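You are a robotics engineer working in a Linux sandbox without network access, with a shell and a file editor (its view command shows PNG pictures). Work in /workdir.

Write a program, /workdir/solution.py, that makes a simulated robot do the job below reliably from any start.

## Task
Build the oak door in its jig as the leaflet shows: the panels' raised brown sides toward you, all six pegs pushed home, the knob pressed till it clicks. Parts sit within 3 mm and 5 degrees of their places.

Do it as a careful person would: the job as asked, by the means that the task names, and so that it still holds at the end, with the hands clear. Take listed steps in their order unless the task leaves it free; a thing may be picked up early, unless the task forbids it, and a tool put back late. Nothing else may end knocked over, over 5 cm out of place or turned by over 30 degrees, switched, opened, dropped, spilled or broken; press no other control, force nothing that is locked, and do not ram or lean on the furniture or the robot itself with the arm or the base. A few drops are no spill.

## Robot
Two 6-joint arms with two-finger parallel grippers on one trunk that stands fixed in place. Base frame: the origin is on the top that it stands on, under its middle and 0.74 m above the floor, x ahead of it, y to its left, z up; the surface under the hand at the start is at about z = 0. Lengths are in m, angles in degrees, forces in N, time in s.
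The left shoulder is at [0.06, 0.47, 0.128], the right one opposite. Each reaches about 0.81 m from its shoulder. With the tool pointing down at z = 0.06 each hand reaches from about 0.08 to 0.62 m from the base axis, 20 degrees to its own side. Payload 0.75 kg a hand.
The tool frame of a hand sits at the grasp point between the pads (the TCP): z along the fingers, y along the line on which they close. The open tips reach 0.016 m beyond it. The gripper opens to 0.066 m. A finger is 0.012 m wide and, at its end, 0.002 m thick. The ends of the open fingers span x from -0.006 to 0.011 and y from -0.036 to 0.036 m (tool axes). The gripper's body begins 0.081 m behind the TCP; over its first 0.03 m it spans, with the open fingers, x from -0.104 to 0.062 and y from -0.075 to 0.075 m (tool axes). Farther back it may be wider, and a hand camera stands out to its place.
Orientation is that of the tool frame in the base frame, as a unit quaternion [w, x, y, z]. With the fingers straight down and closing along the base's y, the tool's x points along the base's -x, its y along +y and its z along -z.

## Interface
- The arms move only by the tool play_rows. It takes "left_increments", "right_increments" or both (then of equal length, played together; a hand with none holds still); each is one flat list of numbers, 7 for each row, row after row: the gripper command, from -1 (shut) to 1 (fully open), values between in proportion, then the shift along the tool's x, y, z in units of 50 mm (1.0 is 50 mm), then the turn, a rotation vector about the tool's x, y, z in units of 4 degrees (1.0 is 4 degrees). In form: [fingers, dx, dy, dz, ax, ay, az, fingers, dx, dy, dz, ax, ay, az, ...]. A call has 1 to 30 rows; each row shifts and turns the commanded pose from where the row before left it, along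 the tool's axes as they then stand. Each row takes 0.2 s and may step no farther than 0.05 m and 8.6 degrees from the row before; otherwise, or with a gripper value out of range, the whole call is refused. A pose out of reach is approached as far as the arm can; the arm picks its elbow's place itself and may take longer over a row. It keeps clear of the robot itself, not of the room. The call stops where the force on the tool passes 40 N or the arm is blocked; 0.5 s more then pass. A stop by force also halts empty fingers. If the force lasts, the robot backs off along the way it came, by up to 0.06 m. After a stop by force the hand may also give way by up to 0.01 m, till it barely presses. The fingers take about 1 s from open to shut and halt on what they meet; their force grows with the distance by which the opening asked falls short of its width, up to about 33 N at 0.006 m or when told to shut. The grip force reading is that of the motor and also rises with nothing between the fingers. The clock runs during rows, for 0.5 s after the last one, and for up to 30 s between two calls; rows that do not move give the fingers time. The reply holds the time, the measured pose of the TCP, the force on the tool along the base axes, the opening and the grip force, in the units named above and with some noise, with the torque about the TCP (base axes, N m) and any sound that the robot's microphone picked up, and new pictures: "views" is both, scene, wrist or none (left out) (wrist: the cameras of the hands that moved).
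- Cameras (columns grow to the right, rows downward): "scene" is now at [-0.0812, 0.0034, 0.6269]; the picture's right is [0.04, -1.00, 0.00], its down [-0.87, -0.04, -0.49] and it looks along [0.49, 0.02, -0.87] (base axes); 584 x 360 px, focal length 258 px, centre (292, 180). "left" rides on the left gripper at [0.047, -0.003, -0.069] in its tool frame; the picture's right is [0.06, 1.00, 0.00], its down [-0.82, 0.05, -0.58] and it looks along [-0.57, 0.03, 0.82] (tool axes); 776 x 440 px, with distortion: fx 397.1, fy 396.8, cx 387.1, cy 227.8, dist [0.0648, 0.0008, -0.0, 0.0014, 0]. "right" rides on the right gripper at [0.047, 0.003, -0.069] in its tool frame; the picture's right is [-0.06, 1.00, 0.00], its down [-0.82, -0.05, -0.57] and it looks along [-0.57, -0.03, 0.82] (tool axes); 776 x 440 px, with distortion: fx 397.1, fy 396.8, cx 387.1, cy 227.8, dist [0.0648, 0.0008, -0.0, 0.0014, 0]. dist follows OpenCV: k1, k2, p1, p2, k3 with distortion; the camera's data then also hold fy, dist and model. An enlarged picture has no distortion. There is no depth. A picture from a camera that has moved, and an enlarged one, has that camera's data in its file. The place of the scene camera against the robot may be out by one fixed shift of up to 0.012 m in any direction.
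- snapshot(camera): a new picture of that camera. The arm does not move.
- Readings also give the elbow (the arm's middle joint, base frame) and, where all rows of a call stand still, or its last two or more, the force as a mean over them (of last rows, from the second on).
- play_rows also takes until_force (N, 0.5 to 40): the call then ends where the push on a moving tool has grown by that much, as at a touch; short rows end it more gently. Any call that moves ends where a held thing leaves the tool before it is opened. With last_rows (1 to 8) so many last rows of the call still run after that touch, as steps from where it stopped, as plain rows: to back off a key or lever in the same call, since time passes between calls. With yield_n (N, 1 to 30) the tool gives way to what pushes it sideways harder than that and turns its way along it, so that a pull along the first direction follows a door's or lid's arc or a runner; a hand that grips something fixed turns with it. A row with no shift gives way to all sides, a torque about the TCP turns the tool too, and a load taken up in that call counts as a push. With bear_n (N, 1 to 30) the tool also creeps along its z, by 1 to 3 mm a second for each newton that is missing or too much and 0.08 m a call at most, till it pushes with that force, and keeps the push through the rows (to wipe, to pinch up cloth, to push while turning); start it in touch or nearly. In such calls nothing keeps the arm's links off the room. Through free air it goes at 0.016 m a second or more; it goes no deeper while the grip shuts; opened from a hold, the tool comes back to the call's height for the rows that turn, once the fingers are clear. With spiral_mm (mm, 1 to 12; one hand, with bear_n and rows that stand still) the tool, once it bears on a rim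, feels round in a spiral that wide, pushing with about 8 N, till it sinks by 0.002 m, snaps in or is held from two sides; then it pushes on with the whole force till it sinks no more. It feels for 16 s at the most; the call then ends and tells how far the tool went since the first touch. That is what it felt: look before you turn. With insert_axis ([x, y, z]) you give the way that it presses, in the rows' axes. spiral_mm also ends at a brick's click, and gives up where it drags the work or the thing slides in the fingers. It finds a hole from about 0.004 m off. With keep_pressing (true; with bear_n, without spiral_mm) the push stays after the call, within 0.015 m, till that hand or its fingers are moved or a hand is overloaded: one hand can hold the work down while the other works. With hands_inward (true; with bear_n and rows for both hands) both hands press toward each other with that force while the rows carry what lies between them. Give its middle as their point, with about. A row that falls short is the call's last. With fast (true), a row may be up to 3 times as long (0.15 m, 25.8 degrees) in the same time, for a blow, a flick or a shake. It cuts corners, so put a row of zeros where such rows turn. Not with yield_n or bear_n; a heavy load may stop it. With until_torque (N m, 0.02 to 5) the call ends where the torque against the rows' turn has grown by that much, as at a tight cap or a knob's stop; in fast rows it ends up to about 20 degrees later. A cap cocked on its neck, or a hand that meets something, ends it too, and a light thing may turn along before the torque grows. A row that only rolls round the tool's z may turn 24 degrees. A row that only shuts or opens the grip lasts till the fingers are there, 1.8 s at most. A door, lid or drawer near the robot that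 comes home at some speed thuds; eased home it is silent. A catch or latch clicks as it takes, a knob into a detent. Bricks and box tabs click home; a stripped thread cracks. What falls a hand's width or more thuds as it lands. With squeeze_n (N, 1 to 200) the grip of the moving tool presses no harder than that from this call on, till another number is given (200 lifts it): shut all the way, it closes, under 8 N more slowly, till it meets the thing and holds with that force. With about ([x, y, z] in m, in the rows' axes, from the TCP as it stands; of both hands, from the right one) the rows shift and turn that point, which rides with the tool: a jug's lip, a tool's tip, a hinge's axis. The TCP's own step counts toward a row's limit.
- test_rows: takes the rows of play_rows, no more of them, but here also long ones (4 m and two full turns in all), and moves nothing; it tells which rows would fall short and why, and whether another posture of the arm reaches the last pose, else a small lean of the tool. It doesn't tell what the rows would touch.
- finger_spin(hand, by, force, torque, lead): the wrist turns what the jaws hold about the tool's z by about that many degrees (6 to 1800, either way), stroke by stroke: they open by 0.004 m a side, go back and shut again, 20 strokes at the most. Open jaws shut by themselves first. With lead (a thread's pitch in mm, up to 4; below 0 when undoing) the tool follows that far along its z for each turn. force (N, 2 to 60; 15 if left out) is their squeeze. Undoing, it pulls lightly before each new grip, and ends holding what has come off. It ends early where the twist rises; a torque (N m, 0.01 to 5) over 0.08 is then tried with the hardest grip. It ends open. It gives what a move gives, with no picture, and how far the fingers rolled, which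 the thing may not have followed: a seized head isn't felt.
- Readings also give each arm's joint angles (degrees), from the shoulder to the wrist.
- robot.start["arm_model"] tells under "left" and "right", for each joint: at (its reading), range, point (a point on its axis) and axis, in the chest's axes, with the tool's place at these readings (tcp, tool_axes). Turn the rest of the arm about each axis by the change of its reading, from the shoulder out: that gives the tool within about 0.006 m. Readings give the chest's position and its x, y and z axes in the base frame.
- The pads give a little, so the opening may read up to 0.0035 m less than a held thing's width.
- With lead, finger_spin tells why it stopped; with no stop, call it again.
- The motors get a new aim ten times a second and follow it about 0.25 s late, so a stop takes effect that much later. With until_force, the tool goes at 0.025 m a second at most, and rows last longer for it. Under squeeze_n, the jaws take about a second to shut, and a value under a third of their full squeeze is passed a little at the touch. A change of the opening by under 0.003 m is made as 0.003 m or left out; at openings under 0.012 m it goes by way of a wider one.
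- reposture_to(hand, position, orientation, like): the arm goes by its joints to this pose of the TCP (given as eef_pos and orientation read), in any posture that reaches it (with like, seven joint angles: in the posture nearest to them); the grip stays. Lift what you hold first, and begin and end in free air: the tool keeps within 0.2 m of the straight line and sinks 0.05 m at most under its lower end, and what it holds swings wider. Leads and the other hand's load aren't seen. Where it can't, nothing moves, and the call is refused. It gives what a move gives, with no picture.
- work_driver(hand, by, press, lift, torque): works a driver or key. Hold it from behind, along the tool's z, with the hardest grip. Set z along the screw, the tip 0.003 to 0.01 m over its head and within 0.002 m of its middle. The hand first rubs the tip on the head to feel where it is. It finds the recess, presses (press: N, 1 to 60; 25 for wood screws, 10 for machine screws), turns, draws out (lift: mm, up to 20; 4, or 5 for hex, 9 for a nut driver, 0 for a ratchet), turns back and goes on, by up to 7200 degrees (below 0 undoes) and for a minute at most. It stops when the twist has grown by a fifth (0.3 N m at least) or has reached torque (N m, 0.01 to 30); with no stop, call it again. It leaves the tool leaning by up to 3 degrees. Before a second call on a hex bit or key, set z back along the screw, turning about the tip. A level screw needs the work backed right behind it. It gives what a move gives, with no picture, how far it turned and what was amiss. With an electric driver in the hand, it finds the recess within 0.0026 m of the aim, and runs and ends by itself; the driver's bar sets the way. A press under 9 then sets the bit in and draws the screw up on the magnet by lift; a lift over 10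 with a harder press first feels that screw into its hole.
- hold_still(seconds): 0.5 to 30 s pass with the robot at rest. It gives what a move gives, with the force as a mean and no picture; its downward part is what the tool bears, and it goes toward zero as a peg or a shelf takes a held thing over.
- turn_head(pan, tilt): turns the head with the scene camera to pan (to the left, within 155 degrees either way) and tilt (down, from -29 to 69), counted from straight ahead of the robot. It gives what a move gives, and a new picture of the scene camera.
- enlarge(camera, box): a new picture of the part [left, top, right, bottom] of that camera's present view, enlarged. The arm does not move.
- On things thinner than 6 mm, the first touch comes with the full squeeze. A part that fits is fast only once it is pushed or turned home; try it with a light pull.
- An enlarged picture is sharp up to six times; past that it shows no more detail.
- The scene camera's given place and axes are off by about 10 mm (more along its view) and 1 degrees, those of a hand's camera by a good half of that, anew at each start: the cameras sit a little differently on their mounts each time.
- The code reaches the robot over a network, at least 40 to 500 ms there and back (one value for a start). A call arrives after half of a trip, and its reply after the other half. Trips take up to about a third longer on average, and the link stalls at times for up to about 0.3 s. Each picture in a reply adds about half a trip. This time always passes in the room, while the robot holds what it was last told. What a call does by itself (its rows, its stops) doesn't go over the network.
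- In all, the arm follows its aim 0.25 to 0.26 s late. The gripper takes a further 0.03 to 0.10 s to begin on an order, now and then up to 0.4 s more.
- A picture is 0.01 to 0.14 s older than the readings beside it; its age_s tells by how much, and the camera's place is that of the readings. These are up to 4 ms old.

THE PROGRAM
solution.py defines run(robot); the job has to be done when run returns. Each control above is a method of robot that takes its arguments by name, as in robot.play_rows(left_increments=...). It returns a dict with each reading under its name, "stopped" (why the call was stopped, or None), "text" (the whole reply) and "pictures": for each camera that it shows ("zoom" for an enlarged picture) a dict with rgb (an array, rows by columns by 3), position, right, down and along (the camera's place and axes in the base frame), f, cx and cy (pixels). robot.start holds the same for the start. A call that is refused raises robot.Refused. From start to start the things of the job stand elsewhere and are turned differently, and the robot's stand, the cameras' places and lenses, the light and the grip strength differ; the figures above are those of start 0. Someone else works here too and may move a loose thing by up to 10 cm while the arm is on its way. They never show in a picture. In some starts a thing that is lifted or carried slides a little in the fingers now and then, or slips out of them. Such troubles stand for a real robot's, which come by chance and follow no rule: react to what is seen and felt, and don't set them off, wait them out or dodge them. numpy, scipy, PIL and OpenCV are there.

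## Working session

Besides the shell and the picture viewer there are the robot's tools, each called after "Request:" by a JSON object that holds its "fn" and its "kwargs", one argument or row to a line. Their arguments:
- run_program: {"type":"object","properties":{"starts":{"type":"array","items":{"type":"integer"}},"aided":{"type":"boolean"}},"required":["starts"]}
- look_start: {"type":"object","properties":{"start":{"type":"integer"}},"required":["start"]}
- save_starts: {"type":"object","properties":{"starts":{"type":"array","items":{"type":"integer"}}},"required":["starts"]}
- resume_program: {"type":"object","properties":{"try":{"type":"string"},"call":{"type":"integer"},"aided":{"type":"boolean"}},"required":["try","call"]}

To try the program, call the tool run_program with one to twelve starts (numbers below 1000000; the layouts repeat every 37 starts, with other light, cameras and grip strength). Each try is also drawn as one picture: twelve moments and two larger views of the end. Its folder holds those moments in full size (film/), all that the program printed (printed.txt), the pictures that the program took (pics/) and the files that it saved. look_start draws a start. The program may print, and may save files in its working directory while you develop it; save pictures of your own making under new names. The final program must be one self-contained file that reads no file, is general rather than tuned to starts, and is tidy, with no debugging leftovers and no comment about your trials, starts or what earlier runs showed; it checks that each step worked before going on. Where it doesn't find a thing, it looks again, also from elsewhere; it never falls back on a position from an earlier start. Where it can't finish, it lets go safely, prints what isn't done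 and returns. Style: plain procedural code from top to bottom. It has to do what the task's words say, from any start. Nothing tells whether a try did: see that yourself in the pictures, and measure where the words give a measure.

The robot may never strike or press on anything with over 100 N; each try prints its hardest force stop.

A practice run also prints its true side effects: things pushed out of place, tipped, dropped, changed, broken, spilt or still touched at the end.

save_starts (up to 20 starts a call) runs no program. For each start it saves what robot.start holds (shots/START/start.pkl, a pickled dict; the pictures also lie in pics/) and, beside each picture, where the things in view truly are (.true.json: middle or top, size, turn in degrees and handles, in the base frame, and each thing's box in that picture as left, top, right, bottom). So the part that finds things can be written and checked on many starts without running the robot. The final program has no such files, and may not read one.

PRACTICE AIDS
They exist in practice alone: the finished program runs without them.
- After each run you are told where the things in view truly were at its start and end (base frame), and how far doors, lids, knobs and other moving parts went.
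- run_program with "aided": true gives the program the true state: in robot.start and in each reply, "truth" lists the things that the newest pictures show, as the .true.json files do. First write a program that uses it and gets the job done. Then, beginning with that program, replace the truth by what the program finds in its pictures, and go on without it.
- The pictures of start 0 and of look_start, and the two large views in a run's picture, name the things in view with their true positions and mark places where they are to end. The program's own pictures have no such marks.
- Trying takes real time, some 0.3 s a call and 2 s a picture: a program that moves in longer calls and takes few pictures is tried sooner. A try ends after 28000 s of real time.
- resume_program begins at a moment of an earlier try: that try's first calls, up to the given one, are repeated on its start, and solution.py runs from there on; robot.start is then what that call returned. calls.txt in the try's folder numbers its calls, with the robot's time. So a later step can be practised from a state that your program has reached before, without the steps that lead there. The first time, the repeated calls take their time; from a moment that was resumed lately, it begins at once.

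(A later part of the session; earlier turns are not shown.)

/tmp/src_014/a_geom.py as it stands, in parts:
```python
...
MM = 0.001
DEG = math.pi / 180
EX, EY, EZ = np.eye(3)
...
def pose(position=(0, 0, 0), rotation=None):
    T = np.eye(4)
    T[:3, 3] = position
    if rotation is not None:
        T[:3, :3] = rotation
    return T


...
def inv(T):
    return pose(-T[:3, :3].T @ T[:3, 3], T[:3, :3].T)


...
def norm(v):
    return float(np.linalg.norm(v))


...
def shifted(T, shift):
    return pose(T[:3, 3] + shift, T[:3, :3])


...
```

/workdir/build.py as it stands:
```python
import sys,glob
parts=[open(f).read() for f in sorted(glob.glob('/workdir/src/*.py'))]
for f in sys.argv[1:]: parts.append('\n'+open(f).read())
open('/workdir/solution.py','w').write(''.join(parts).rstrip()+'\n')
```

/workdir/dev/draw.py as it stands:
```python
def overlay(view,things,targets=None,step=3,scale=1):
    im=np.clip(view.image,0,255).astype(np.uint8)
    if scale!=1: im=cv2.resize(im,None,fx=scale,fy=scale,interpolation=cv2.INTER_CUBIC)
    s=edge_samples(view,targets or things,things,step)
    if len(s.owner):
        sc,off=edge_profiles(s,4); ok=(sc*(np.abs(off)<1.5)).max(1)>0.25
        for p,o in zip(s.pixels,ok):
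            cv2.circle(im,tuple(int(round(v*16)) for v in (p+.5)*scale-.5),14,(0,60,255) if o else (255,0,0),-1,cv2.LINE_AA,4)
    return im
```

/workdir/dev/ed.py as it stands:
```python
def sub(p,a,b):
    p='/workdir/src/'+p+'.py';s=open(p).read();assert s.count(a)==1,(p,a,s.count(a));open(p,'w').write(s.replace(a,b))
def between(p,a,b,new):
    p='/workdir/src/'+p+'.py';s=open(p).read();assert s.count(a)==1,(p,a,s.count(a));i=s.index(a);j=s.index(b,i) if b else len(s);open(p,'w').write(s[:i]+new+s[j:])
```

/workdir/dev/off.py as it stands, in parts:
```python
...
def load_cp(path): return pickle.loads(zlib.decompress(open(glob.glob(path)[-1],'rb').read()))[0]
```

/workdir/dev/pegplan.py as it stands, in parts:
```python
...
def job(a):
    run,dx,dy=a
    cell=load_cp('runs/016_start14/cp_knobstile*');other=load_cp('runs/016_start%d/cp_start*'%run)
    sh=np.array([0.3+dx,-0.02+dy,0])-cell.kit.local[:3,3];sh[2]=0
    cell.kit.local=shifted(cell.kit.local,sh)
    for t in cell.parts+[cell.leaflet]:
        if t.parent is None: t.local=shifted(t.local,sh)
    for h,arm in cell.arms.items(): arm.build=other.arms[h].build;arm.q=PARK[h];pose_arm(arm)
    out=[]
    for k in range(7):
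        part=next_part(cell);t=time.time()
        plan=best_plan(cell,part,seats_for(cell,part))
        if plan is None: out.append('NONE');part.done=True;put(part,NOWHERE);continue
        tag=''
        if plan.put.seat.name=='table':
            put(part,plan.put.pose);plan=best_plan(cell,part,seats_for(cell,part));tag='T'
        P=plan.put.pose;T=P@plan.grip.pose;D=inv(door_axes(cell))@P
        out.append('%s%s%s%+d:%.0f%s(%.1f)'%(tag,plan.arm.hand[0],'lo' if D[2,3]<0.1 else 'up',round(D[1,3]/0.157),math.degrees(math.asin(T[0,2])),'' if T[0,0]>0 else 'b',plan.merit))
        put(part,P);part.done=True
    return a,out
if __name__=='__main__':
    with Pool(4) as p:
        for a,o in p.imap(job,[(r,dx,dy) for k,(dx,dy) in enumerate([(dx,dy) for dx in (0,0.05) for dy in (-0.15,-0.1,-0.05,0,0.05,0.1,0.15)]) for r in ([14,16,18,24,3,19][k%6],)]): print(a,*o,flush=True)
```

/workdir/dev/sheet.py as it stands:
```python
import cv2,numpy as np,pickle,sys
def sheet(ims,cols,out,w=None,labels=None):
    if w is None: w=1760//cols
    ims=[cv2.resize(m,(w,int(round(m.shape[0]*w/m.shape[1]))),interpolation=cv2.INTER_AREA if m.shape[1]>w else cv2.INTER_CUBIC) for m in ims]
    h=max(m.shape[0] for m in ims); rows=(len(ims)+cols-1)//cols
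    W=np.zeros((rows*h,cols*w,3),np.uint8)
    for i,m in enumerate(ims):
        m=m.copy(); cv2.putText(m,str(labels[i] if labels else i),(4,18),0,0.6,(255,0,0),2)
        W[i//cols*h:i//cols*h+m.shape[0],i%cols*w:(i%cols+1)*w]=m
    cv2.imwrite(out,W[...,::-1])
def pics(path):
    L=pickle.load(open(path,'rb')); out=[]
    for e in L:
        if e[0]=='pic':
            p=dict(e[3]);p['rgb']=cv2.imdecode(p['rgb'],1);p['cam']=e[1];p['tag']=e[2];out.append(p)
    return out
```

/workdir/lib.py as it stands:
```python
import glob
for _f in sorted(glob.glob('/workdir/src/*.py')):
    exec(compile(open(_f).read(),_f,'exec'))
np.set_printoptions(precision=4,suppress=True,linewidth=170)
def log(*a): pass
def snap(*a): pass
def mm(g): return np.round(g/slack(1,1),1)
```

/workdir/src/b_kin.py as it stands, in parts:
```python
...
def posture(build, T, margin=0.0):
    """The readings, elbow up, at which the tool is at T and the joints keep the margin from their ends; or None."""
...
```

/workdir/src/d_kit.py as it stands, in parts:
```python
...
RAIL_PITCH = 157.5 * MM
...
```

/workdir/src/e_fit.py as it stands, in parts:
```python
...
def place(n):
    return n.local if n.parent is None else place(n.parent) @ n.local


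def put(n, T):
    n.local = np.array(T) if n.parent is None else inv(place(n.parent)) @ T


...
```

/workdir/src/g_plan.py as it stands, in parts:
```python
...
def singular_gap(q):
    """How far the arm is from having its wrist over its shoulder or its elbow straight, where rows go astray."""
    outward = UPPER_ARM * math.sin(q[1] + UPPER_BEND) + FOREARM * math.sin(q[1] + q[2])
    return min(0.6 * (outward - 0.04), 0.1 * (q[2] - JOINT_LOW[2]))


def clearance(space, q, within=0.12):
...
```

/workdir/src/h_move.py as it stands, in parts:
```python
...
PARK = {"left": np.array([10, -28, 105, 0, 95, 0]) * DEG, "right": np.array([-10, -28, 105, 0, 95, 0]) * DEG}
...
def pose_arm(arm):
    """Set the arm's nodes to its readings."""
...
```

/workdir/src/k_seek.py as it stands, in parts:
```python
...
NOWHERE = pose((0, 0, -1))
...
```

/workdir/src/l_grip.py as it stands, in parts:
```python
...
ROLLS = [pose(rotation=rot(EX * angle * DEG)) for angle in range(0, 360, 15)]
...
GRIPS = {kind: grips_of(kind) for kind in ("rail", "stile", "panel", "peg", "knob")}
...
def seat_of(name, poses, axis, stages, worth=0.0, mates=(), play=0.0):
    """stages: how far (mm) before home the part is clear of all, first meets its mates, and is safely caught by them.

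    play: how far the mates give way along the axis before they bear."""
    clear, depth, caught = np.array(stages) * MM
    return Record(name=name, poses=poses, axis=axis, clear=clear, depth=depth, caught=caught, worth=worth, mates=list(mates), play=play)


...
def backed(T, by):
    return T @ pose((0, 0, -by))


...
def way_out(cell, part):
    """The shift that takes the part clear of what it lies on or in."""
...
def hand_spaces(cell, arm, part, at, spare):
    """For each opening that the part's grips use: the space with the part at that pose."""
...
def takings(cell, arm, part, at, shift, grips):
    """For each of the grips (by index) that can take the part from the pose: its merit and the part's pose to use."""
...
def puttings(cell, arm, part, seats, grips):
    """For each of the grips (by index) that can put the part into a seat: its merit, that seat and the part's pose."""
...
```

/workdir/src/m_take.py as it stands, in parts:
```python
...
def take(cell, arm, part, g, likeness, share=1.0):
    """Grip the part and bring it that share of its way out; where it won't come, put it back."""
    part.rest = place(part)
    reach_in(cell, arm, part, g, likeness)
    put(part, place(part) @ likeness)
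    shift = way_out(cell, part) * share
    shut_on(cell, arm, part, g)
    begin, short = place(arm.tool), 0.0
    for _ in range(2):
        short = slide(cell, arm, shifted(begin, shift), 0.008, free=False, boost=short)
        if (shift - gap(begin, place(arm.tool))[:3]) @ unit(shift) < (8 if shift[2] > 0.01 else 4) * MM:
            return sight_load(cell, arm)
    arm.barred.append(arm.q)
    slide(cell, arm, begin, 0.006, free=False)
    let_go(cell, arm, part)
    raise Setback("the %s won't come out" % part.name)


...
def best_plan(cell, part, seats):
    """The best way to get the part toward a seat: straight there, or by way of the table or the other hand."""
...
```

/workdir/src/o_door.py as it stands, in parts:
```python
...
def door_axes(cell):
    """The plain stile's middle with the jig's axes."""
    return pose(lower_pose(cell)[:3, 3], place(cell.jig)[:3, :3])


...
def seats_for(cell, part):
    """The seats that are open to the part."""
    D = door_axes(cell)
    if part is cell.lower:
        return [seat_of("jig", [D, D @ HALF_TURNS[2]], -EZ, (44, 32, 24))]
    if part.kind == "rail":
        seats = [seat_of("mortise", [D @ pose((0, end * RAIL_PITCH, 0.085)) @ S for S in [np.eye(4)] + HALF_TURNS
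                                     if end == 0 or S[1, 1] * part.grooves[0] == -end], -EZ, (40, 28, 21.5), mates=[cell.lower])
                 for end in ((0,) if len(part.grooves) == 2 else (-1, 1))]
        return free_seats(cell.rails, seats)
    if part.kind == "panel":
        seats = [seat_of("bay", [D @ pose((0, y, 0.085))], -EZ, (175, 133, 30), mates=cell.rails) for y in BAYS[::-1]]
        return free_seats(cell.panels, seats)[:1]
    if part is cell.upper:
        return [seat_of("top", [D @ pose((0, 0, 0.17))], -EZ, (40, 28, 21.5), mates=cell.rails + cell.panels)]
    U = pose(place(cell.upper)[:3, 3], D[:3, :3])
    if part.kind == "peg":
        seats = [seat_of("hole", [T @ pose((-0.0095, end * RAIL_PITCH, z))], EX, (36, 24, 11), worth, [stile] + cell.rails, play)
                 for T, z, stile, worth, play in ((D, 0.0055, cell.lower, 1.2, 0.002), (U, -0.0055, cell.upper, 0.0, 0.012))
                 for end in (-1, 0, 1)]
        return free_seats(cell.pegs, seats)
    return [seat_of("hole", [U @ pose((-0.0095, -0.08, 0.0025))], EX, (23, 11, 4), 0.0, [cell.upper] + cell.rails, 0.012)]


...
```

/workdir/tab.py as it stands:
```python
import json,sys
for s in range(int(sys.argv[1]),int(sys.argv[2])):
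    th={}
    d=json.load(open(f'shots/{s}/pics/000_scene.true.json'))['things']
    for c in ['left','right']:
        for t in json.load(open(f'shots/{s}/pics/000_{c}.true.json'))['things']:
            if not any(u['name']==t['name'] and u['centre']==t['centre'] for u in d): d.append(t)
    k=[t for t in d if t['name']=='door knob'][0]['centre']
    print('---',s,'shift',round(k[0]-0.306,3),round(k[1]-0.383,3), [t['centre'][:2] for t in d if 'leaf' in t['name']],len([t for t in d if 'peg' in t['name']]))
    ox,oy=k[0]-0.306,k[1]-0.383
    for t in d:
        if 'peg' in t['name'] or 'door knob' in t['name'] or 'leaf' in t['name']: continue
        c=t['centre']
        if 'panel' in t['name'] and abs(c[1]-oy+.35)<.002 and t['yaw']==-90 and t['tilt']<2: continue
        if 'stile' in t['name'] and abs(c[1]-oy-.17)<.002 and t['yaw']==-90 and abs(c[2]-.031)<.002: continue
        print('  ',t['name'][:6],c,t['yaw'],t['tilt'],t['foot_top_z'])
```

```bash
cd /workdir; python3 build.py dev/util.py dev/exp1.py; cat dev/off.py; grep -n "PEG_HOMES" src/*.py; sed -n '/^def fill_racks/,/^def /p' src/j_survey.py; cat dev/exp1.py
```

```text
from lib import *
import lib,glob,sys
exec(open('/workdir/dev/util.py').read());exec(open('/workdir/dev/draw.py').read())
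from sheet import sheet
def u8(v): return np.clip(v.image,0,255).astype(np.uint8)
def load_cp(path): return pickle.loads(zlib.decompress(open(glob.glob(path)[-1],'rb').read()))[0]
src/d_kit.py:98:PEG_HOMES = [(0.015, 0.2675 + 0.045 * i) for i in range(2)] + [(-0.075, 0.2675 + 0.045 * i) for i in range(4)]
src/j_survey.py:86:    cell.pegs = [new_part(cell, "peg", "peg %d" % (i + 1), PEG, 0.004, at(x, y, 0.0297)) for i, (x, y) in enumerate(PEG_HOMES)]
def fill_racks(cell):
    """Suppose each racked part in its rack; all are looked for before they are taken."""
    def at(x, y, z):
        return cell.kit.local @ pose((x, y, z))
    cell.lower = new_part(cell, "stile", "plain stile", PLAIN_STILE, 0.18, at(0.1, 0.19, 0.0305))
    cell.upper = new_part(cell, "stile", "knob stile", KNOB_STILE, 0.18, at(0.16, 0.19, 0.0305))
    cell.panels = [new_part(cell, "panel", "panel %d" % (i + 1), PANEL, 0.12, at(x, -0.33, 0.0795)) for i, x in enumerate((0.01, 0.085))]
    cell.pegs = [new_part(cell, "peg", "peg %d" % (i + 1), PEG, 0.004, at(x, y, 0.0297)) for i, (x, y) in enumerate(PEG_HOMES)]
    cell.knob = new_part(cell, "knob", "knob", KNOB, 0.01, at(0.015, 0.4025, 0.0297))


def look_round(cell, points, before, count, facing=None):
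_seat_part=seat_part
def seat_part(cell,part,seats):
    _seat_part(cell,part,seats);checkpoint(cell,part.name.replace(' ',''))
_survey=survey
def survey(cell):
    if 'STATE' not in globals(): _survey(cell);checkpoint(cell,'start')
_new_cell=new_cell
def new_cell(robot): return restore(robot,STATE) if 'STATE' in globals() else _new_cell(robot)
_recover=recover
def recover(cell):
    checkpoint(cell,'setback');_recover(cell)
_run=run
def run(robot):
    r=Counted(robot)
    try: _run(r);log('END')
    except Exception: log('CRASH',traceback.format_exc()[-900:])
    pickle.dump(MOVES,open('moves.pkl','wb'));pickle.dump(r.snapshot(camera='scene').get('truth'),open('truth.pkl','wb'))
```

```bash
cd /workdir; cat dev/lib.py | head -20; cd dev; python3 - <<'E'
from ed import *
sub('d_kit','PEG_HOMES = [(0.015, 0.2675 + 0.045 * i) for i in range(2)] + [(-0.075, 0.2675 + 0.045 * i) for i in range(4)]',
 'PEG_HOMES = [(x, 0.2675 + 0.045 * i) for i in range(4) for x in (0.015, -0.075) if i < 2 or x < 0]')
sub('o_door','''seat_of("hole", [T @ pose((-0.0095, end * RAIL_PITCH, z))], EX, (36, 24, 11), worth, [stile] + cell.rails, play)
                 for T, z, stile, worth, play in ((D, 0.0055, cell.lower, 1.2, 0.002), (U, -0.0055, cell.upper, 0.0, 0.012))''',
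'''seat_of("hole", [T @ pose((-0.0095, end * RAIL_PITCH, z))], EX, (36, 24, 11), worth - end, [stile] + cell.rails, play)
                 for T, z, stile, worth, play in ((D, 0.0055, cell.lower, 0.5, 0.002), (U, -0.0055, cell.upper, 0.0, 0.012))''')
E
cd ..; python3 build.py dev/util.py dev/exp1.py; 
python3 - <<'E'
import re
s=open('/workdir/dev/pegplan.py').read()
s=s.replace("    out=[]\n","    out=[]\n    cell.pegs.sort(key=lambda p:(round(place(p)[1,3]/0.045-(cell.kit.local[1,3]+0.2675)/0.045),-place(p)[0,3]))\n")
s=s.replace("[(dx,dy) for dx in (0,0.05) for dy in (-0.15,-0.1,-0.05,0,0.05,0.1,0.15)]","[(0,-0.1),(0,0),(0,0.05)]+[(0.05,dy) for dy in (-0.15,-0.1,-0.05,0,0.05,0.1,0.15)]").replace("Pool(4)","Pool(2)")
s=s.replace("plan.merit))","plan.merit-plan.put.seat.worth))")
open('/workdir/dev/pegplan.py','w').write(s)
E
./py 570 dev/pegplan.py
```

```text
(14, 0, -0.1) rlo-1:33(2.6) rup-1:33(2.6) lup+0:18(2.7) llo+0:50(2.9) llo+1:49(3.1) lup+1:49(3.1) lup-1:43(2.3)
(16, 0, 0) lup-1:35(2.5) llo-1:50(2.7) lup+0:17(3.0) llo+0:49(2.9) llo+1:33(2.5) lup+1:17(2.3) Tlup-1:51(3.2)
(18, 0, 0.05) llo-1:34(2.3) lup-1:51(2.9) lup+0:17(3.0) llo+0:49(2.6) NONE NONE Tlup-1:51(3.2)
(24, 0.05, -0.15) rlo-1:33(2.5) rup-1:49(2.9) lup+0:18(2.1) rlo+0:49(2.7) llo+1:49(3.1) lup+1:51(3.2) Trup-1:1(3.1)
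(3, 0.05, -0.1) rlo-1:33(2.6) rup-1:49(2.7) lup+0:18(2.7) llo+0:50(2.9) llo+1:49(3.1) lup+1:49(3.1) lup-1:43(2.3)
(19, 0.05, -0.05) lup-1:35(2.3) rlo-1:33(2.4) lup+0:18(2.8) llo+0:49(3.0) llo+1:49(3.0) lup+1:17(2.9) Tlup-1:51(3.2)
(14, 0.05, 0) lup-1:35(2.4) llo+0:49(3.2) Trlo-1:33(2.8) lup+0:43(3.0) llo+1:33(2.8) lup+1:17(2.8) Tlup-1:51(3.2)
(16, 0.05, 0.05) llo-1:34(2.3) lup-1:51(2.8) lup+0:17(3.0) llo+0:33(2.5) lup+1:17(2.6) Tllo+1:33(2.7) lup-1:25(1.4)
(18, 0.05, 0.1) llo-1:33(2.5) lup-1:18(2.6) lup+0:17(3.0) Tllo+0:41(2.7) Tllo+1:33(2.7) NONE lup-1:9b(2.2)
(24, 0.05, 0.15) lup-1:18(2.7) Trlo-1:33(2.8) lup+0:17(2.6) NONE NONE Tllo+0:41(2.7) lup-1:17(2.9)cat: dev/lib.py: No such file or directory
```

```bash
cd /workdir; cat > dev/pegtab.py <<'E'
from off import *
from multiprocessing import Pool
lib.log=lambda *a:None
def job(a):
    run,dx,dy=a
    cell=load_cp('runs/016_start14/cp_knobstile*');other=load_cp('runs/016_start%d/cp_start*'%run)
    sh=np.array([0.3+dx,-0.02+dy,0])-cell.kit.local[:3,3];sh[2]=0
    cell.kit.local=shifted(cell.kit.local,sh)
    for t in cell.parts+[cell.leaflet]:
        if t.parent is None: t.local=shifted(t.local,sh)
    for h,arm in cell.arms.items(): arm.build=other.arms[h].build;arm.q=PARK[h];pose_arm(arm)
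    cell.pegs.sort(key=lambda p:(round(place(p)[1,3]/0.045-(cell.kit.local[1,3]+0.2675)/0.045),-place(p)[0,3]))
    out='\n'
    def rng(part,f): 
        a=[round(math.degrees(math.asin(part.grips[k].pose[0,2]))) for k in f]
        return '%s..%s'%(min(a),max(a)) if a else '-'
    for part in cell.pegs+[cell.knob]:
        part.grips=list(GRIPS[part.kind]);shift=way_out(cell,part)
        out+=' %s(%.0f,%.0f):'%(part.name[-1],*(place(part)[:2,3]/MM))
        for h,arm in cell.arms.items():
            f=takings(cell,arm,part,place(part),shift,range(len(part.grips)))
            out+=' %s %s'%(h[0],rng(part,f))
    out+='\n'
    part=cell.pegs[0]
    for seat in seats_for(cell,part):
        D=inv(door_axes(cell))@seat.poses[0]
        out+=' %s%+d:'%('lo' if D[2,3]<0.1 else 'up',round(D[1,3]/0.157))
        for h,arm in cell.arms.items():
            f=puttings(cell,arm,part,[seat],range(len(part.grips)))
            out+=' %s %s'%(h[0],rng(part,f))
    return a,out
if __name__=='__main__':
    with Pool(2) as p:
        for a,o in p.imap(job,[(r,dx,dy) for k,(dx,dy) in enumerate([(0,-0.1),(0,0),(0,0.05)]+[(0.05,dy) for dy in (-0.15,-0.1,-0.05,0,0.05,0.1,0.15)]) for r in ([14,16,18,24,3,19][k%6],)]): print(a,o,flush=True)
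E
./py 570 dev/pegtab.py
```

```text
(14, 0, -0.1) 
 1(306,148): l 9..41 r 33..41 3(216,145): l 1..65 r 1..33 2(304,193): l 9..33 r - 4(214,190): l 1..65 r - 5(213,235): l 1..65 r - 6(211,280): l 1..65 r - b(301,283): l -15..41 r -
 lo-1: l - r 33..73 lo+0: l 33..57 r 33..73 lo+1: l 33..65 r 33..57 up-1: l 33..33 r 9..89 up+0: l 17..57 r 9..89 up+1: l 9..81 r 17..65
(16, 0, 0) 
 1(306,248): l 9..41 r - 3(216,245): l 1..65 r 1..25 2(304,293): l 9..33 r - 4(214,290): l 1..65 r - 5(213,335): l 9..25 r - 6(211,380): l - r - b(301,383): l -15..33 r -
 lo-1: l 33..57 r 33..73 lo+0: l 33..57 r 33..73 lo+1: l 33..73 r 33..57 up-1: l 17..57 r 9..89 up+0: l 17..65 r 9..81 up+1: l 9..89 r 17..57
(18, 0, 0.05) 
 1(306,298): l 9..41 r - 3(216,295): l 1..65 r - 2(304,343): l 9..33 r - 4(214,340): l 9..49 r - 5(213,385): l - r - 6(211,430): l - r - b(301,433): l -15..25 r -
 lo-1: l 33..57 r 33..73 lo+0: l 33..65 r 33..57 lo+1: l 33..73 r 33..57 up-1: l 17..65 r 9..89 up+0: l 9..81 r 17..65 up+1: l 9..89 r 17..57
(24, 0.05, -0.15) 
 1(356,98): l 9..41 r 33..41 3(266,95): l 1..65 r 1..49 2(354,143): l 9..33 r 25..25 4(264,140): l 1..65 r 9..49 5(263,185): l 1..65 r 49..49 6(261,230): l 1..65 r - b(351,233): l -15..49 r -
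 lo-1: l - r 33..65 lo+0: l 33..57 r 33..73 lo+1: l 33..73 r 33..73 up-1: l - r 9..89 up+0: l 17..73 r 9..89 up+1: l 9..89 r 9..89
(3, 0.05, -0.1) 
 1(356,148): l 9..41 r 33..41 3(266,145): l 1..65 r 1..49 2(354,193): l 9..33 r - 4(264,190): l 1..65 r 41..49 5(263,235): l 1..65 r - 6(261,280): l 1..65 r - b(351,283): l -15..41 r -
 lo-1: l - r 33..73 lo+0: l 33..65 r 33..73 lo+1: l 33..73 r 33..73 up-1: l - r 9..89 up+0: l 17..81 r 9..89 up+1: l 9..89 r 17..89
(19, 0.05, -0.05) 
 1(356,198): l 9..41 r 33..41 3(266,195): l 1..65 r 1..49 2(354,243): l 9..33 r - 4(264,240): l 1..65 r - 5(263,285): l 1..65 r - 6(261,330): l 1..49 r - b(351,333): l -15..41 r -
 lo-1: l - r 33..73 lo+0: l 33..73 r 33..73 lo+1: l 33..73 r 33..73 up-1: l 17..49 r 9..89 up+0: l 17..89 r 9..89 up+1: l 9..89 r 17..89
(14, 0.05, 0) 
 1(356,248): l 9..41 r - 3(266,245): l 1..65 r 1..33 2(354,293): l 9..33 r - 4(264,290): l 1..65 r - 5(263,335): l 1..49 r - 6(261,380): l 1..25 r - b(351,383): l -15..41 r -
 lo-1: l 49..49 r 33..73 lo+0: l 33..73 r 33..73 lo+1: l 33..73 r 33..73 up-1: l 17..65 r 9..89 up+0: l 17..89 r 9..89 up+1: l 9..89 r 17..89
(16, 0.05, 0.05) 
 1(356,298): l 9..41 r - 3(266,295): l 1..65 r - 2(354,343): l 9..33 r - 4(264,340): l 1..41 r - 5(263,385): l 1..17 r - 6(261,430): l 9..17 r - b(351,433): l -15..41 r -
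 lo-1: l 33..73 r 33..73 lo+0: l 33..73 r 33..73 lo+1: l 33..73 r 49..49 up-1: l 17..89 r 9..89 up+0: l 9..89 r 17..89 up+1: l 9..89 r 17..65
(18, 0.05, 0.1) 
 1(356,348): l 9..41 r - 3(266,345): l 1..49 r - 2(354,393): l 9..33 r - 4(264,390): l 1..17 r - 5(263,435): l 1..9 r - 6(261,480): l - r - b(351,483): l -15..41 r -
 lo-1: l 33..73 r 33..73 lo+0: l 33..73 r 33..73 lo+1: l 33..73 r - up-1: l 17..89 r 9..89 up+0: l 9..89 r 17..89 up+1: l 9..89 r 17..57
(24, 0.05, 0.15) 
 1(356,398): l 9..41 r - 3(266,395): l 1..25 r - 2(354,443): l 9..25 r - 4(264,440): l - r - 5(263,485): l - r - 6(261,530): l 1..1 r - b(351,533): l -15..41 r -
 lo-1: l 33..73 r 33..73 lo+0: l 33..73 r 33..73 lo+1: l 33..73 r - up-1: l 17..89 r 9..89 up+0: l 9..89 r 17..89 up+1: l 9..89 r 33..33
```

```bash
cd /workdir; python3 - <<'E'
s=open('/workdir/dev/pegplan.py').read()
s=s.replace("        if plan is None: out.append('NONE')","""        tag=''
        for _ in range(2):
            if plan is None:
                shift=way_out(cell,part)
                found=[t for arm in cell.arms.values() for t in takings(cell,arm,part,place(part),0.38*shift,range(len(part.grips))).values()]
                tag+='D%d(%.0f)'%(len(found),norm(shift)/MM)
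                if found and norm(shift*(1,1,0))>0.024:
                    put(part,shifted(place(part),0.38*shift));plan=best_plan(cell,part,seats_for(cell,part))
        if plan is None: out.append(tag+'NONE')""").replace("        tag=''\n        if plan.put","        if plan.put").replace("tag='T'","tag+='T'")
s=s.replace("[(r,dx,dy) for k,(dx,dy) in enumerate([(0,-0.1),(0,0),(0,0.05)]+[(0.05,dy) for dy in (-0.15,-0.1,-0.05,0,0.05,0.1,0.15)]) for r in ([14,16,18,24,3,19][k%6],)]",
 "[(r,dx,dy) for dx,dy in [(0,0),(0,0.05),(0.05,0.05),(0.05,0.1),(0.05,0.15)] for r in (14,18,24)]")
open('/workdir/dev/pegplan.py','w').write(s)
E
./py 570 dev/pegplan.py; python3 tab.py 0 37 | cut -c1-60 | grep -i -E "jig|kit|start" | head -40
```

```text
(14, 0, 0) lup-1:35(2.5) llo+0:49(3.2) Trlo-1:33(2.8) lup+0:51(3.0) llo+1:33(2.7) lup+1:17(2.3) Tlup-1:51(3.2)
(18, 0, 0) lup-1:35(2.5) llo-1:50(2.3) lup+0:17(2.9) llo+0:49(3.0) llo+1:33(2.7) D3(27)D9(17)NONE Tlup-1:51(3.2)
(24, 0, 0) lup-1:35(2.5) llo-1:50(2.6) lup+0:17(3.0) llo+0:49(2.9) llo+1:33(2.5) D0(27)D0(27)NONE Tlup-1:51(3.2)
(14, 0, 0.05) llo-1:34(2.3) lup-1:51(2.9) lup+0:17(3.0) llo+0:41(2.6) lup+1:17(2.3) D1(27)Tllo+1:33(2.7) Tlup-1:51(3.2)
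(18, 0, 0.05) llo-1:34(2.3) lup-1:51(2.9) lup+0:17(3.0) llo+0:49(2.6) D2(27)D10(17)NONE D0(27)D0(27)NONE Tlup-1:51(3.2)
(24, 0, 0.05) llo-1:34(2.3) lup-1:51(2.9) lup+0:17(2.9) llo+0:41(2.5) D0(27)D0(27)NONE D0(27)D0(27)NONE lup-1:9b(1.8)
(14, 0.05, 0.05) llo-1:34(2.2) lup-1:43(2.9) lup+0:17(3.0) llo+0:33(2.8) lup+1:17(2.8) Tllo+1:33(2.7) Tlup-1:51(3.2)
(18, 0.05, 0.05) llo-1:34(2.3) lup-1:51(2.9) lup+0:17(3.0) llo+0:33(2.7) lup+1:17(2.7) Tllo+1:33(2.7) Tlup-1:51(3.2)
(24, 0.05, 0.05) llo-1:34(2.3) lup-1:51(2.9) lup+0:17(3.0) llo+0:33(2.6) lup+1:17(2.6) D3(27)Tllo+1:33(2.7) Tlup-1:51(3.2)
(14, 0.05, 0.1) llo-1:33(2.4) lup-1:43(2.7) lup+0:17(3.0) Tllo+0:41(2.7) lup+1:18b(1.8) Tllo+1:33(2.7) lup-1:17b(2.1)
(18, 0.05, 0.1) llo-1:33(2.5) lup-1:18(2.6) lup+0:17(3.0) Tllo+0:41(2.7) Tllo+1:33(2.7) D3(27)Tlup+1:17(2.9) lup-1:9b(2.2)
(24, 0.05, 0.1) llo-1:33(2.5) lup-1:18(2.6) lup+0:17(2.9) Tllo+0:41(2.7) D3(27)Tllo+1:33(2.7) D2(27)Tlup+1:17(2.9) lup-1:9b(2.5)
(14, 0.05, 0.15) llo-1:33(2.5) lup-1:18(2.6) lup+0:17(2.8) Tllo+0:41(2.7) lup+1:18b(2.0) Tllo+1:33(2.7) lup-1:25(2.8)
(18, 0.05, 0.15) lup-1:18(2.8) Trlo-1:33(2.8) lup+0:17(2.8) Tllo+0:41(2.7) Tllo+1:33(2.7) lup+1:9(2.0) lup-1:25(2.8)
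(24, 0.05, 0.15) lup-1:18(2.7) Trlo-1:33(2.8) lup+0:17(2.6) D2(28)Tllo+0:41(2.7) D1(27)Tllo+1:33(2.7) Tlup+1:17(2.9) lup-1:17(2.9)
```

```bash
cd /workdir; python3 - <<'E'
import json,glob,collections
c=collections.defaultdict(list)
for s in range(37):
    t=json.load(open(glob.glob('shots/%d/pics/*scene.true.json'%s)[0]))
    things=t if isinstance(t,list) else t.get('things',t)
    if s==0: print([ (x.get('name'),x.get('middle')) for x in things][:30])
    for x in things:
        if 'jig' in x.get('name',''):
            m=x.get('middle') or x.get('top');c[(round((m[0]-0.3)*20)/20,round((m[1]+0.02)*20)/20)].append(s)
for k in sorted(c): print(k,c[k])
E
cat src/g_plan.py src/f_body.py
```

```text
[('plain door stile', None), ('knob stile', None), ('end rail', None), ('double-grooved rail', None), ('end rail', None), ('raised door panel', None), ('raised door panel', None), ('walnut peg', None), ('walnut peg', None), ('walnut peg', None), ('walnut peg', None), ('walnut peg', None), ('walnut peg', None), ('door knob', None), ('door leaflet', None)]


# ---------------------------------------------------------------- finding a way
# A space is what one arm has to keep clear of, with the fingers' opening and the points of what they carry.

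JOINT_REACH = np.array([0.7, 0.7, 0.5, 0.3, 0.3, 0.15])


def space_of(arm, things, opening=OPEN, load=None):
    return Record(build=arm.build, hand=arm.hand, barred=arm.barred, boxes=boxes_of(things),
                  balls=hand_balls(opening), load=np.zeros((0, 3)) if load is None else load)


def mount_gaps(shoulder, points):
    """How far the points are outside the zone round an arm's mount, from which the robot keeps its hand."""
    p = points - shoulder * (1, 1, 0)
    plate = norm_rows(np.maximum(np.abs(p + 0.018 * EX) - (0.092, 0.076, 0.061), 0))
    return np.minimum(plate, np.hypot(norm_rows(p[:, :2]), np.maximum(p[:, 2] - 0.149, 0)) - 0.015) - 0.037


def singular_gap(q):
    """How far the arm is from having its wrist over its shoulder or its elbow straight, where rows go astray."""
    outward = UPPER_ARM * math.sin(q[1] + UPPER_BEND) + FOREARM * math.sin(q[1] + q[2])
    return min(0.6 * (outward - 0.04), 0.1 * (q[2] - JOINT_LOW[2]))


def clearance(space, q, within=0.12):
    T, points, _ = chain(space.build, q)
    ends = np.vstack([np.column_stack([apply(T, space.balls[:, :3]), space.balls[:, 3]]),
                      np.column_stack([apply(T, space.load), np.zeros(len(space.load))])])
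    limb = limb_balls(points)
    own = np.minimum(segment_gaps(ends[:, :3], points[1], points[2]) - 0.045,
                     segment_gaps(ends[:, :3], points[2], points[3] + 0.4 * (points[2] - points[3])) - 0.02)
    hand = len(space.balls)
    own[:hand] = np.minimum(own[:hand], mount_gaps(SHOULDER[space.hand], apply(forward(IDEAL[space.hand], q), space.balls[:, :3])))
    return min((box_gaps(space.boxes, ends[:, :3], within) - ends[:, 3]).min(), 6 * (own - ends[:, 3]).min(),
               (box_gaps(space.boxes, limb[:, :3], within) - limb[:, 3]).min(), singular_gap(q),
               *[travel(q, b) - 0.03 for b in space.barred])


def segment_gaps(points, a, b):
    t = np.clip((points - a) @ (b - a) / ((b - a) @ (b - a)), 0, 1)
    return norm_rows(points - a - t[:, None] * (b - a))


def travel(a, b):
    return norm((b - a) * JOINT_REACH)


def way_clear(space, q, margin):
    """Joint sets that lead from a tight place toward the clear, by small shifts of the tool."""
    way, room = [q], clearance(space, q)
    while room < margin and len(way) < 14:
        T = forward(space.build, way[-1])
        steps = [posture(space.build, shifted(T, 0.008 * unit(d)))
                 for d in [EZ, -T[:3, 2]] + [EZ * up + rot_z(a * DEG) @ EX for up in (0.3, 1.5) for a in range(0, 360, 45)]]
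        rooms = [-1 if q is None or travel(q, way[-1]) > 0.04 else clearance(space, q) - 0.0007 * (k > 0) for k, q in enumerate(steps)]
        if max(rooms) < room - 0.0003:
            break
        way.append(steps[int(np.argmax(rooms))])
        room = max(room, max(rooms))
    return way


def clear_way(space, start, goal, margin):
    """A way that first leaves a tight start, and comes to a tight goal from the clear; or None."""
    way = joint_way(space, start, goal, margin, 0)
    if way is None:
        first, last = way_clear(space, start, margin), way_clear(space, goal, margin)
        way = joint_way(space, first[-1], last[-1], margin, 500)
        return way and first[:-1] + way + last[-2::-1]
    return way


def joint_way(space, start, goal, margin, effort):
    """Joint sets between which straight joint moves keep the margin (less near a tight start or goal), or None."""
    ends = [(q, clearance(space, q) - 0.003) for q in (start, goal)]

    def spare(q):
        return clearance(space, q) - min([margin] + [room + 0.12 * travel(q, end) for end, room in ends])

    def free_until(a, b):
        done, length = 0.0, max(travel(a, b), 1e-9)
        last = a
        while True:
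            q = a + (b - a) * min(done / length, 1.0)
            room = spare(q)
            if room < 0:
                return last
            if done >= length:
                return b
            last, done = q, done + min(max(0.008, room), 0.06)

    if free_until(start, goal) is goal:
        return [start, goal]
    random = np.random.default_rng(1)
    low = np.maximum(JOINT_LOW + 0.1, np.minimum(start, goal) - 0.9)
    high = np.minimum(JOINT_HIGH - 0.1, np.maximum(start, goal) + 0.9)
    trees = [[(start, None)], [(goal, None)]]

    def grow(tree, target):
        parent = min(tree, key=lambda twig: travel(twig[0], target))
        end = free_until(parent[0], target)
        if end is target or travel(end, parent[0]) > 0.01:
            tree.append((end, parent))
            return tree[-1]
        return None

    def root_path(twig):
        return [] if twig is None else root_path(twig[1]) + [twig[0]]

    for attempt in range(effort):
        side = attempt % 2
        target = random.uniform(low, high)
        if attempt % 8 < 4:
            target = trees[side][random.integers(len(trees[side]))][0] + random.normal(size=6) * 0.2 + (0, -0.25, -0.1, 0, 0, 0)
            target = np.clip(target, JOINT_LOW + 0.1, JOINT_HIGH - 0.1)
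        first = grow(trees[side], target)
        second = first and grow(trees[1 - side], first[0])
        if second and second[0] is first[0]:
            way = root_path(first) + root_path(second)[-2::-1]
            way = way[::-1] if side else way
            for _ in range(40):
                i, j = sorted(random.choice(len(way) - 1, 2))
                a, b = (way[k] + (way[k + 1] - way[k]) * random.uniform() * random.integers(2) for k in (i, j))
                b = way[j + 1] if random.integers(2) else b
                if i < j and free_until(a, b) is b:
                    way = way[:i + 1] + [a, b] + way[j + 1:]
                    way = way[:1] + [q for before, q in zip(way, way[1:]) if travel(before, q) > 1e-6]
            return way
    return None

# ---------------------------------------------------------------- the robot's own shape, and clearance

OPEN = 0.066
FINGER_TIP, FINGER_ROOT = ((-1.6, 8.4), (-0.1, 1.5), 16.5), ((-22.8, 20), (5.8, 27.9), -42)


def finger_shapes(side):
    """The outer and the inner part of the finger on that side (-1, 1) of the tool's y."""
    (tip_x, tip_y, tip_z), (root_x, root_y, root_z) = FINGER_TIP, FINGER_ROOT
    root = corners_of(root_x, np.multiply(root_y, side), [root_z])
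    return (shape([solid(corners_of(tip_x, np.multiply(tip_y, side), [tip_z]) + root, BLACK)]),
            shape([solid(root + corners_of((-29, 25), (7 * side, 31 * side), [-60]), BLACK)]))


FINGERS = {side: finger_shapes(side) for side in (-1, 1)}
PALM = shape([box((-29, 25), (-64, 64), (-81, -72), BLACK), box((-31, 33), (-74, 74), (-116, -81), BLACK),
              box((-31, 33), (-24, 24), (-205, -116), BLACK), box((-104, -31), (-24, 24), (-140, -90), BLACK),
              box((36, 62), (-12, 12), (-92, -74), BLACK)])
LIMB = shape([box((-34, 34), (-34, 34), (-25, 325), BLACK)])
PEDESTAL = shape([turned_solid([(0, 104), (14, 104)], BLACK, 8), turned_solid([(14, 74), (85, 74), (165, 45)], BLACK, 8)])
POST = shape([box((-42, 42), (-42, 42), (0, 14), BLACK), box((-16, 16), (-16, 16), (14, 480), BLACK)])


def finger_balls():
    """Balls (x, y, z, radius in mm) that cover the finger on the side of +y."""
    (tip_x, tip_y, tip_z), (root_x, root_y, root_z) = FINGER_TIP, FINGER_ROOT
    balls = []
    for z in (15, 11, 7, 2, -4, -11, -19, -28, -38):
        t = (tip_z - z) / (tip_z - root_z)
        xs, ys = (np.array(a) + t * (np.array(b) - a) for a, b in ((tip_x, root_x), (tip_y, root_y)))
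        r = (ys[1] - ys[0]) / 2
        balls += [(x, ys.mean(), z, r) for x in np.linspace(xs[0] + 0.7 * r, xs[1] - 0.7 * r, 4)]
    return np.array(balls + [(x, 18, z, 13) for x in (-18, -2, 14) for z in (-52, -70)]) * MM


FINGER_BALLS = finger_balls()
PALM_BALLS = np.array([(x, y, -99, 21) for x in (-16, 18) for y in np.linspace(-60, 60, 6)]
                      + [(0, 0, z, 38) for z in (-130, -165, -200)]
                      + [(-45, 0, -118, 22), (-78, -8, -114, 28), (-78, 8, -114, 28), (50, 0, -72, 14), (38, 0, -82, 12)]) * MM


def boxes_of(things):
    """Every solid of the things as a box: turns, middles and half sizes."""
    turns, middles, halves = [np.eye(3)], [np.array([0, 0, -1.0])], [np.array([9, 9, 1.0])]
    for t in things:
        T = place(t)
        for s in t.shape.solids:
            turns.append(T[:3, :3])
            middles.append(apply(T, s.middle))
            halves.append(np.ptp(s.corners, axis=0) / 2)
    return Record(turns=np.array(turns), middles=np.array(middles), halves=np.array(halves))


def box_gaps(boxes, points, within=0.15):
    """Each point's distance from the nearest box (the table is one); distances above within are not exact."""
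    low, high = points.min(0) - within, points.max(0) + within
    extent = np.einsum("bij,bj->bi", np.abs(boxes.turns), boxes.halves)
    near = np.all((boxes.middles + extent > low) & (boxes.middles - extent < high), axis=1)
    if not near.any():
        return np.full(len(points), within)
    outside = np.abs((points[None] - boxes.middles[near, None]) @ boxes.turns[near]) - boxes.halves[near, None]
    deepest = np.maximum(np.maximum(outside[..., 0], outside[..., 1]), outside[..., 2])
    outside = np.maximum(outside, 0)
    return (np.sqrt(np.einsum("bpi,bpi->bp", outside, outside)) + np.minimum(deepest, 0)).min(0)


def hand_balls(opening):
    finger = FINGER_BALLS + (0, opening / 2, 0, 0)
    return np.vstack([finger, finger * (1, -1, 1, 1), PALM_BALLS])


def limb_balls(points):
    """Balls along the forearm and the outer part of the upper arm, from the points of chain()."""
    shoulder, elbow, wrist = points[1], points[2], points[3]
    along = np.array([0.0, 0.14, 0.28, 0.42, 0.56, 0.7, 0.85])[:, None]
    return np.vstack([np.column_stack([elbow + along * (wrist - elbow), [0.055, 0.05, 0.048, 0.046, 0.044, 0.04, 0.038]]),
                      np.column_stack([shoulder + along[4:] * (elbow - shoulder), [0.045] * 3])])


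def surface_points(its_shape, spacing=0.008):
    """Points along a shape's edges."""
    points = its_shape.points[(its_shape.spacing >= spacing * 0.7) & ~its_shape.is_hole]
    points = np.vstack([points] + [s.corners for s in its_shape.solids])
    return points[np.unique(np.round(points / (0.7 * spacing)), axis=0, return_index=True)[1]]
```

```bash
cd /workdir; cat > dev/shifts.py <<'E'
import json,glob,collections
c=collections.defaultdict(list)
for s in range(37):
    t=json.load(open(glob.glob('shots/%d/pics/*scene.true.json'%s)[0]))
    things=t if isinstance(t,list) else t.get('things',t)
    if s==0: print(things[1])
    for x in things:
        if x.get('name','')=='knob stile':
            m=[v for k,v in x.items() if k in('middle','top','position','at','top_middle','centre')] or [v for v in x.values() if isinstance(v,list) and len(v)==3]
            m=m[0];c[(round((m[0]-0.46)*20)/20,round((m[1]-0.17)*20)/20)].append(s)
for k in sorted(c): print(k,c[k])
E
python3 dev/shifts.py
cat > dev/pegwhy.py <<'E'
from off import *
lib.log=lambda *a:None
def setup(run,dx,dy):
    cell=load_cp('runs/016_start14/cp_knobstile*');other=load_cp('runs/016_start%d/cp_start*'%run)
    sh=np.array([0.3+dx,-0.02+dy,0])-cell.kit.local[:3,3];sh[2]=0
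    cell.kit.local=shifted(cell.kit.local,sh)
    for t in cell.parts+[cell.leaflet]:
        if t.parent is None: t.local=shifted(t.local,sh)
    for h,arm in cell.arms.items(): arm.build=other.arms[h].build;arm.q=PARK[h];pose_arm(arm)
    cell.pegs.sort(key=lambda p:(round(place(p)[1,3]/0.045-(cell.kit.local[1,3]+0.2675)/0.045),-place(p)[0,3]))
    return cell
if __name__=='__main__':
  for run,dx,dy,k in ((24,0,0.05,4),(24,0,0.05,5),(24,0,0,5)):
    cell=setup(run,dx,dy)
    for p in cell.pegs[:k]: put(p,NOWHERE)
    part=cell.pegs[k];arm=cell.arms['left'];part.grips=list(GRIPS['peg']);shift=way_out(cell,part)
    print(run,dx,dy,k,place(part)[:3,3]/MM,shift/MM)
    spaces=hand_spaces(cell,arm,part,place(part),1.0)
    for g in part.grips:
        rows=[]
        for i,S in enumerate(ROLLS):
            T=place(part)@S@g.pose
            if T[2,2]>0.3: continue
            qs=[posture(arm.build,X,3*DEG) for X in (backed(T,0.045),T,shifted(T,shift))]
            if qs[1] is None: continue
            sp=spaces[g.opening]
            cl=[-99 if q is None else clearance(sp,q,0.07)/MM for q in qs]
            sg=[-99 if q is None else singular_gap(q)/MM for q in qs]
            rows.append((min(cl),i*15,np.round(cl),np.round(sg),np.round(qs[1]/DEG)))
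        if rows:
            r=max(rows,key=lambda r:r[0])
            if r[0]>-25: print('  tilt %.0f sign %+.0f'%(math.degrees(math.asin(g.pose[0,2])),g.pose[1,1]),*r[1:])
E
./py 300 dev/pegwhy.py
```

```text
{'name': 'knob stile', 'centre': [0.46, 0.17, 0.031], 'size': [0.36, 0.045, 0.019], 'yaw': -90.0, 'tilt': 90, 'foot_top_z': [0.008, 0.053], 'box': [176, 108, 298, 128]}
(0.0, -0.1) [25, 27, 30]
(0.0, 0.0) [0, 3, 6, 7, 11, 17, 18, 35]
(0.0, 0.05) [13, 22]
(0.05, -0.15) [5, 14, 23, 31]
(0.05, -0.05) [4, 20, 29, 36]
(0.05, 0.0) [1, 24]
(0.05, 0.05) [2, 10, 12, 28, 32]
(0.05, 0.1) [15]
(0.05, 0.15) [8, 9, 16, 19, 21, 26, 33, 34]
24 0 0.05 4 [212.5609 384.9266  29.5068] [-27.4826  -0.9326  -0.2924]
  tilt -15 sign +1 15 [ 15. -10.  -7.] [126. 116. 104.] [-36.  -8. 142.   6.  65. -39.]
  tilt -23 sign +1 0 [15. -8. -7.] [125. 115. 100.] [-21.  -8. 142.  -6.  64. -16.]
  tilt -23 sign -1 30 [ 10. -14. -13.] [160. 144. 132.] [-41.   4. 134.   8.  76. 131.]
  tilt -31 sign +1 0 [ 15.  -9. -13.] [143. 130. 114.] [-19.  -2. 138.  -8.  70. -13.]
  tilt -31 sign -1 15 [ 14. -11.  -7.] [154. 139. 125.] [-29.   1. 136.  -1.  74. 149.]
24 0 0.05 5 [211.0595 429.8809  29.5705] [-27.4811  -0.9864  -0.2597]
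  tilt -15 sign +1 30 [ 12. -13. -18.] [132. 118. 106.] [-37.  -4. 143.  17.  70. -48.]
  tilt -23 sign +1 30 [ 10. -13. -10.] [146. 130. 116.] [-32.   1. 139.  13.  74. -44.]
  tilt -23 sign -1 45 [  1. -15. -22.] [162. 142. 130.] [-40.   9. 136.  17.  80. 123.]
  tilt -31 sign +1 30 [  7. -15. -14.] [159. 141. 127.] [-28.   6. 136.  10.  77. -40.]
  tilt -31 sign -1 30 [  8. -14. -14.] [157. 139. 125.] [-29.   4. 137.  10.  78. 139.]
24 0 0 5 [211.0595 379.8809  29.5705] [-27.4811  -0.9864  -0.2597]
  tilt -15 sign +1 30 [ 12. -13. -10.] [152. 138. 127.] [-45.   1. 136.  12.  72. -54.]
  tilt -15 sign -1 45 [  3. -15. -19.] [174. 155. 146.] [-52.  11. 131.  15.  81. 115.]
  tilt -23 sign +1 15 [ 15. -12. -11.] [142. 130. 117.] [-33.  -3. 138.   2.  69. -35.]
  tilt -23 sign -1 45 [  1. -15. -14.] [175. 163. 152.] [-47.  14. 129.  11.  84. 119.]
  tilt -31 sign +1 30 [  7. -15. -16.] [175. 157. 144.] [-36.   9. 130.   5.  80. -46.]
  tilt -31 sign -1 30 [  8. -14. -16.] [173. 155. 142.] [-37.   8. 131.   4.  80. 134.]
```

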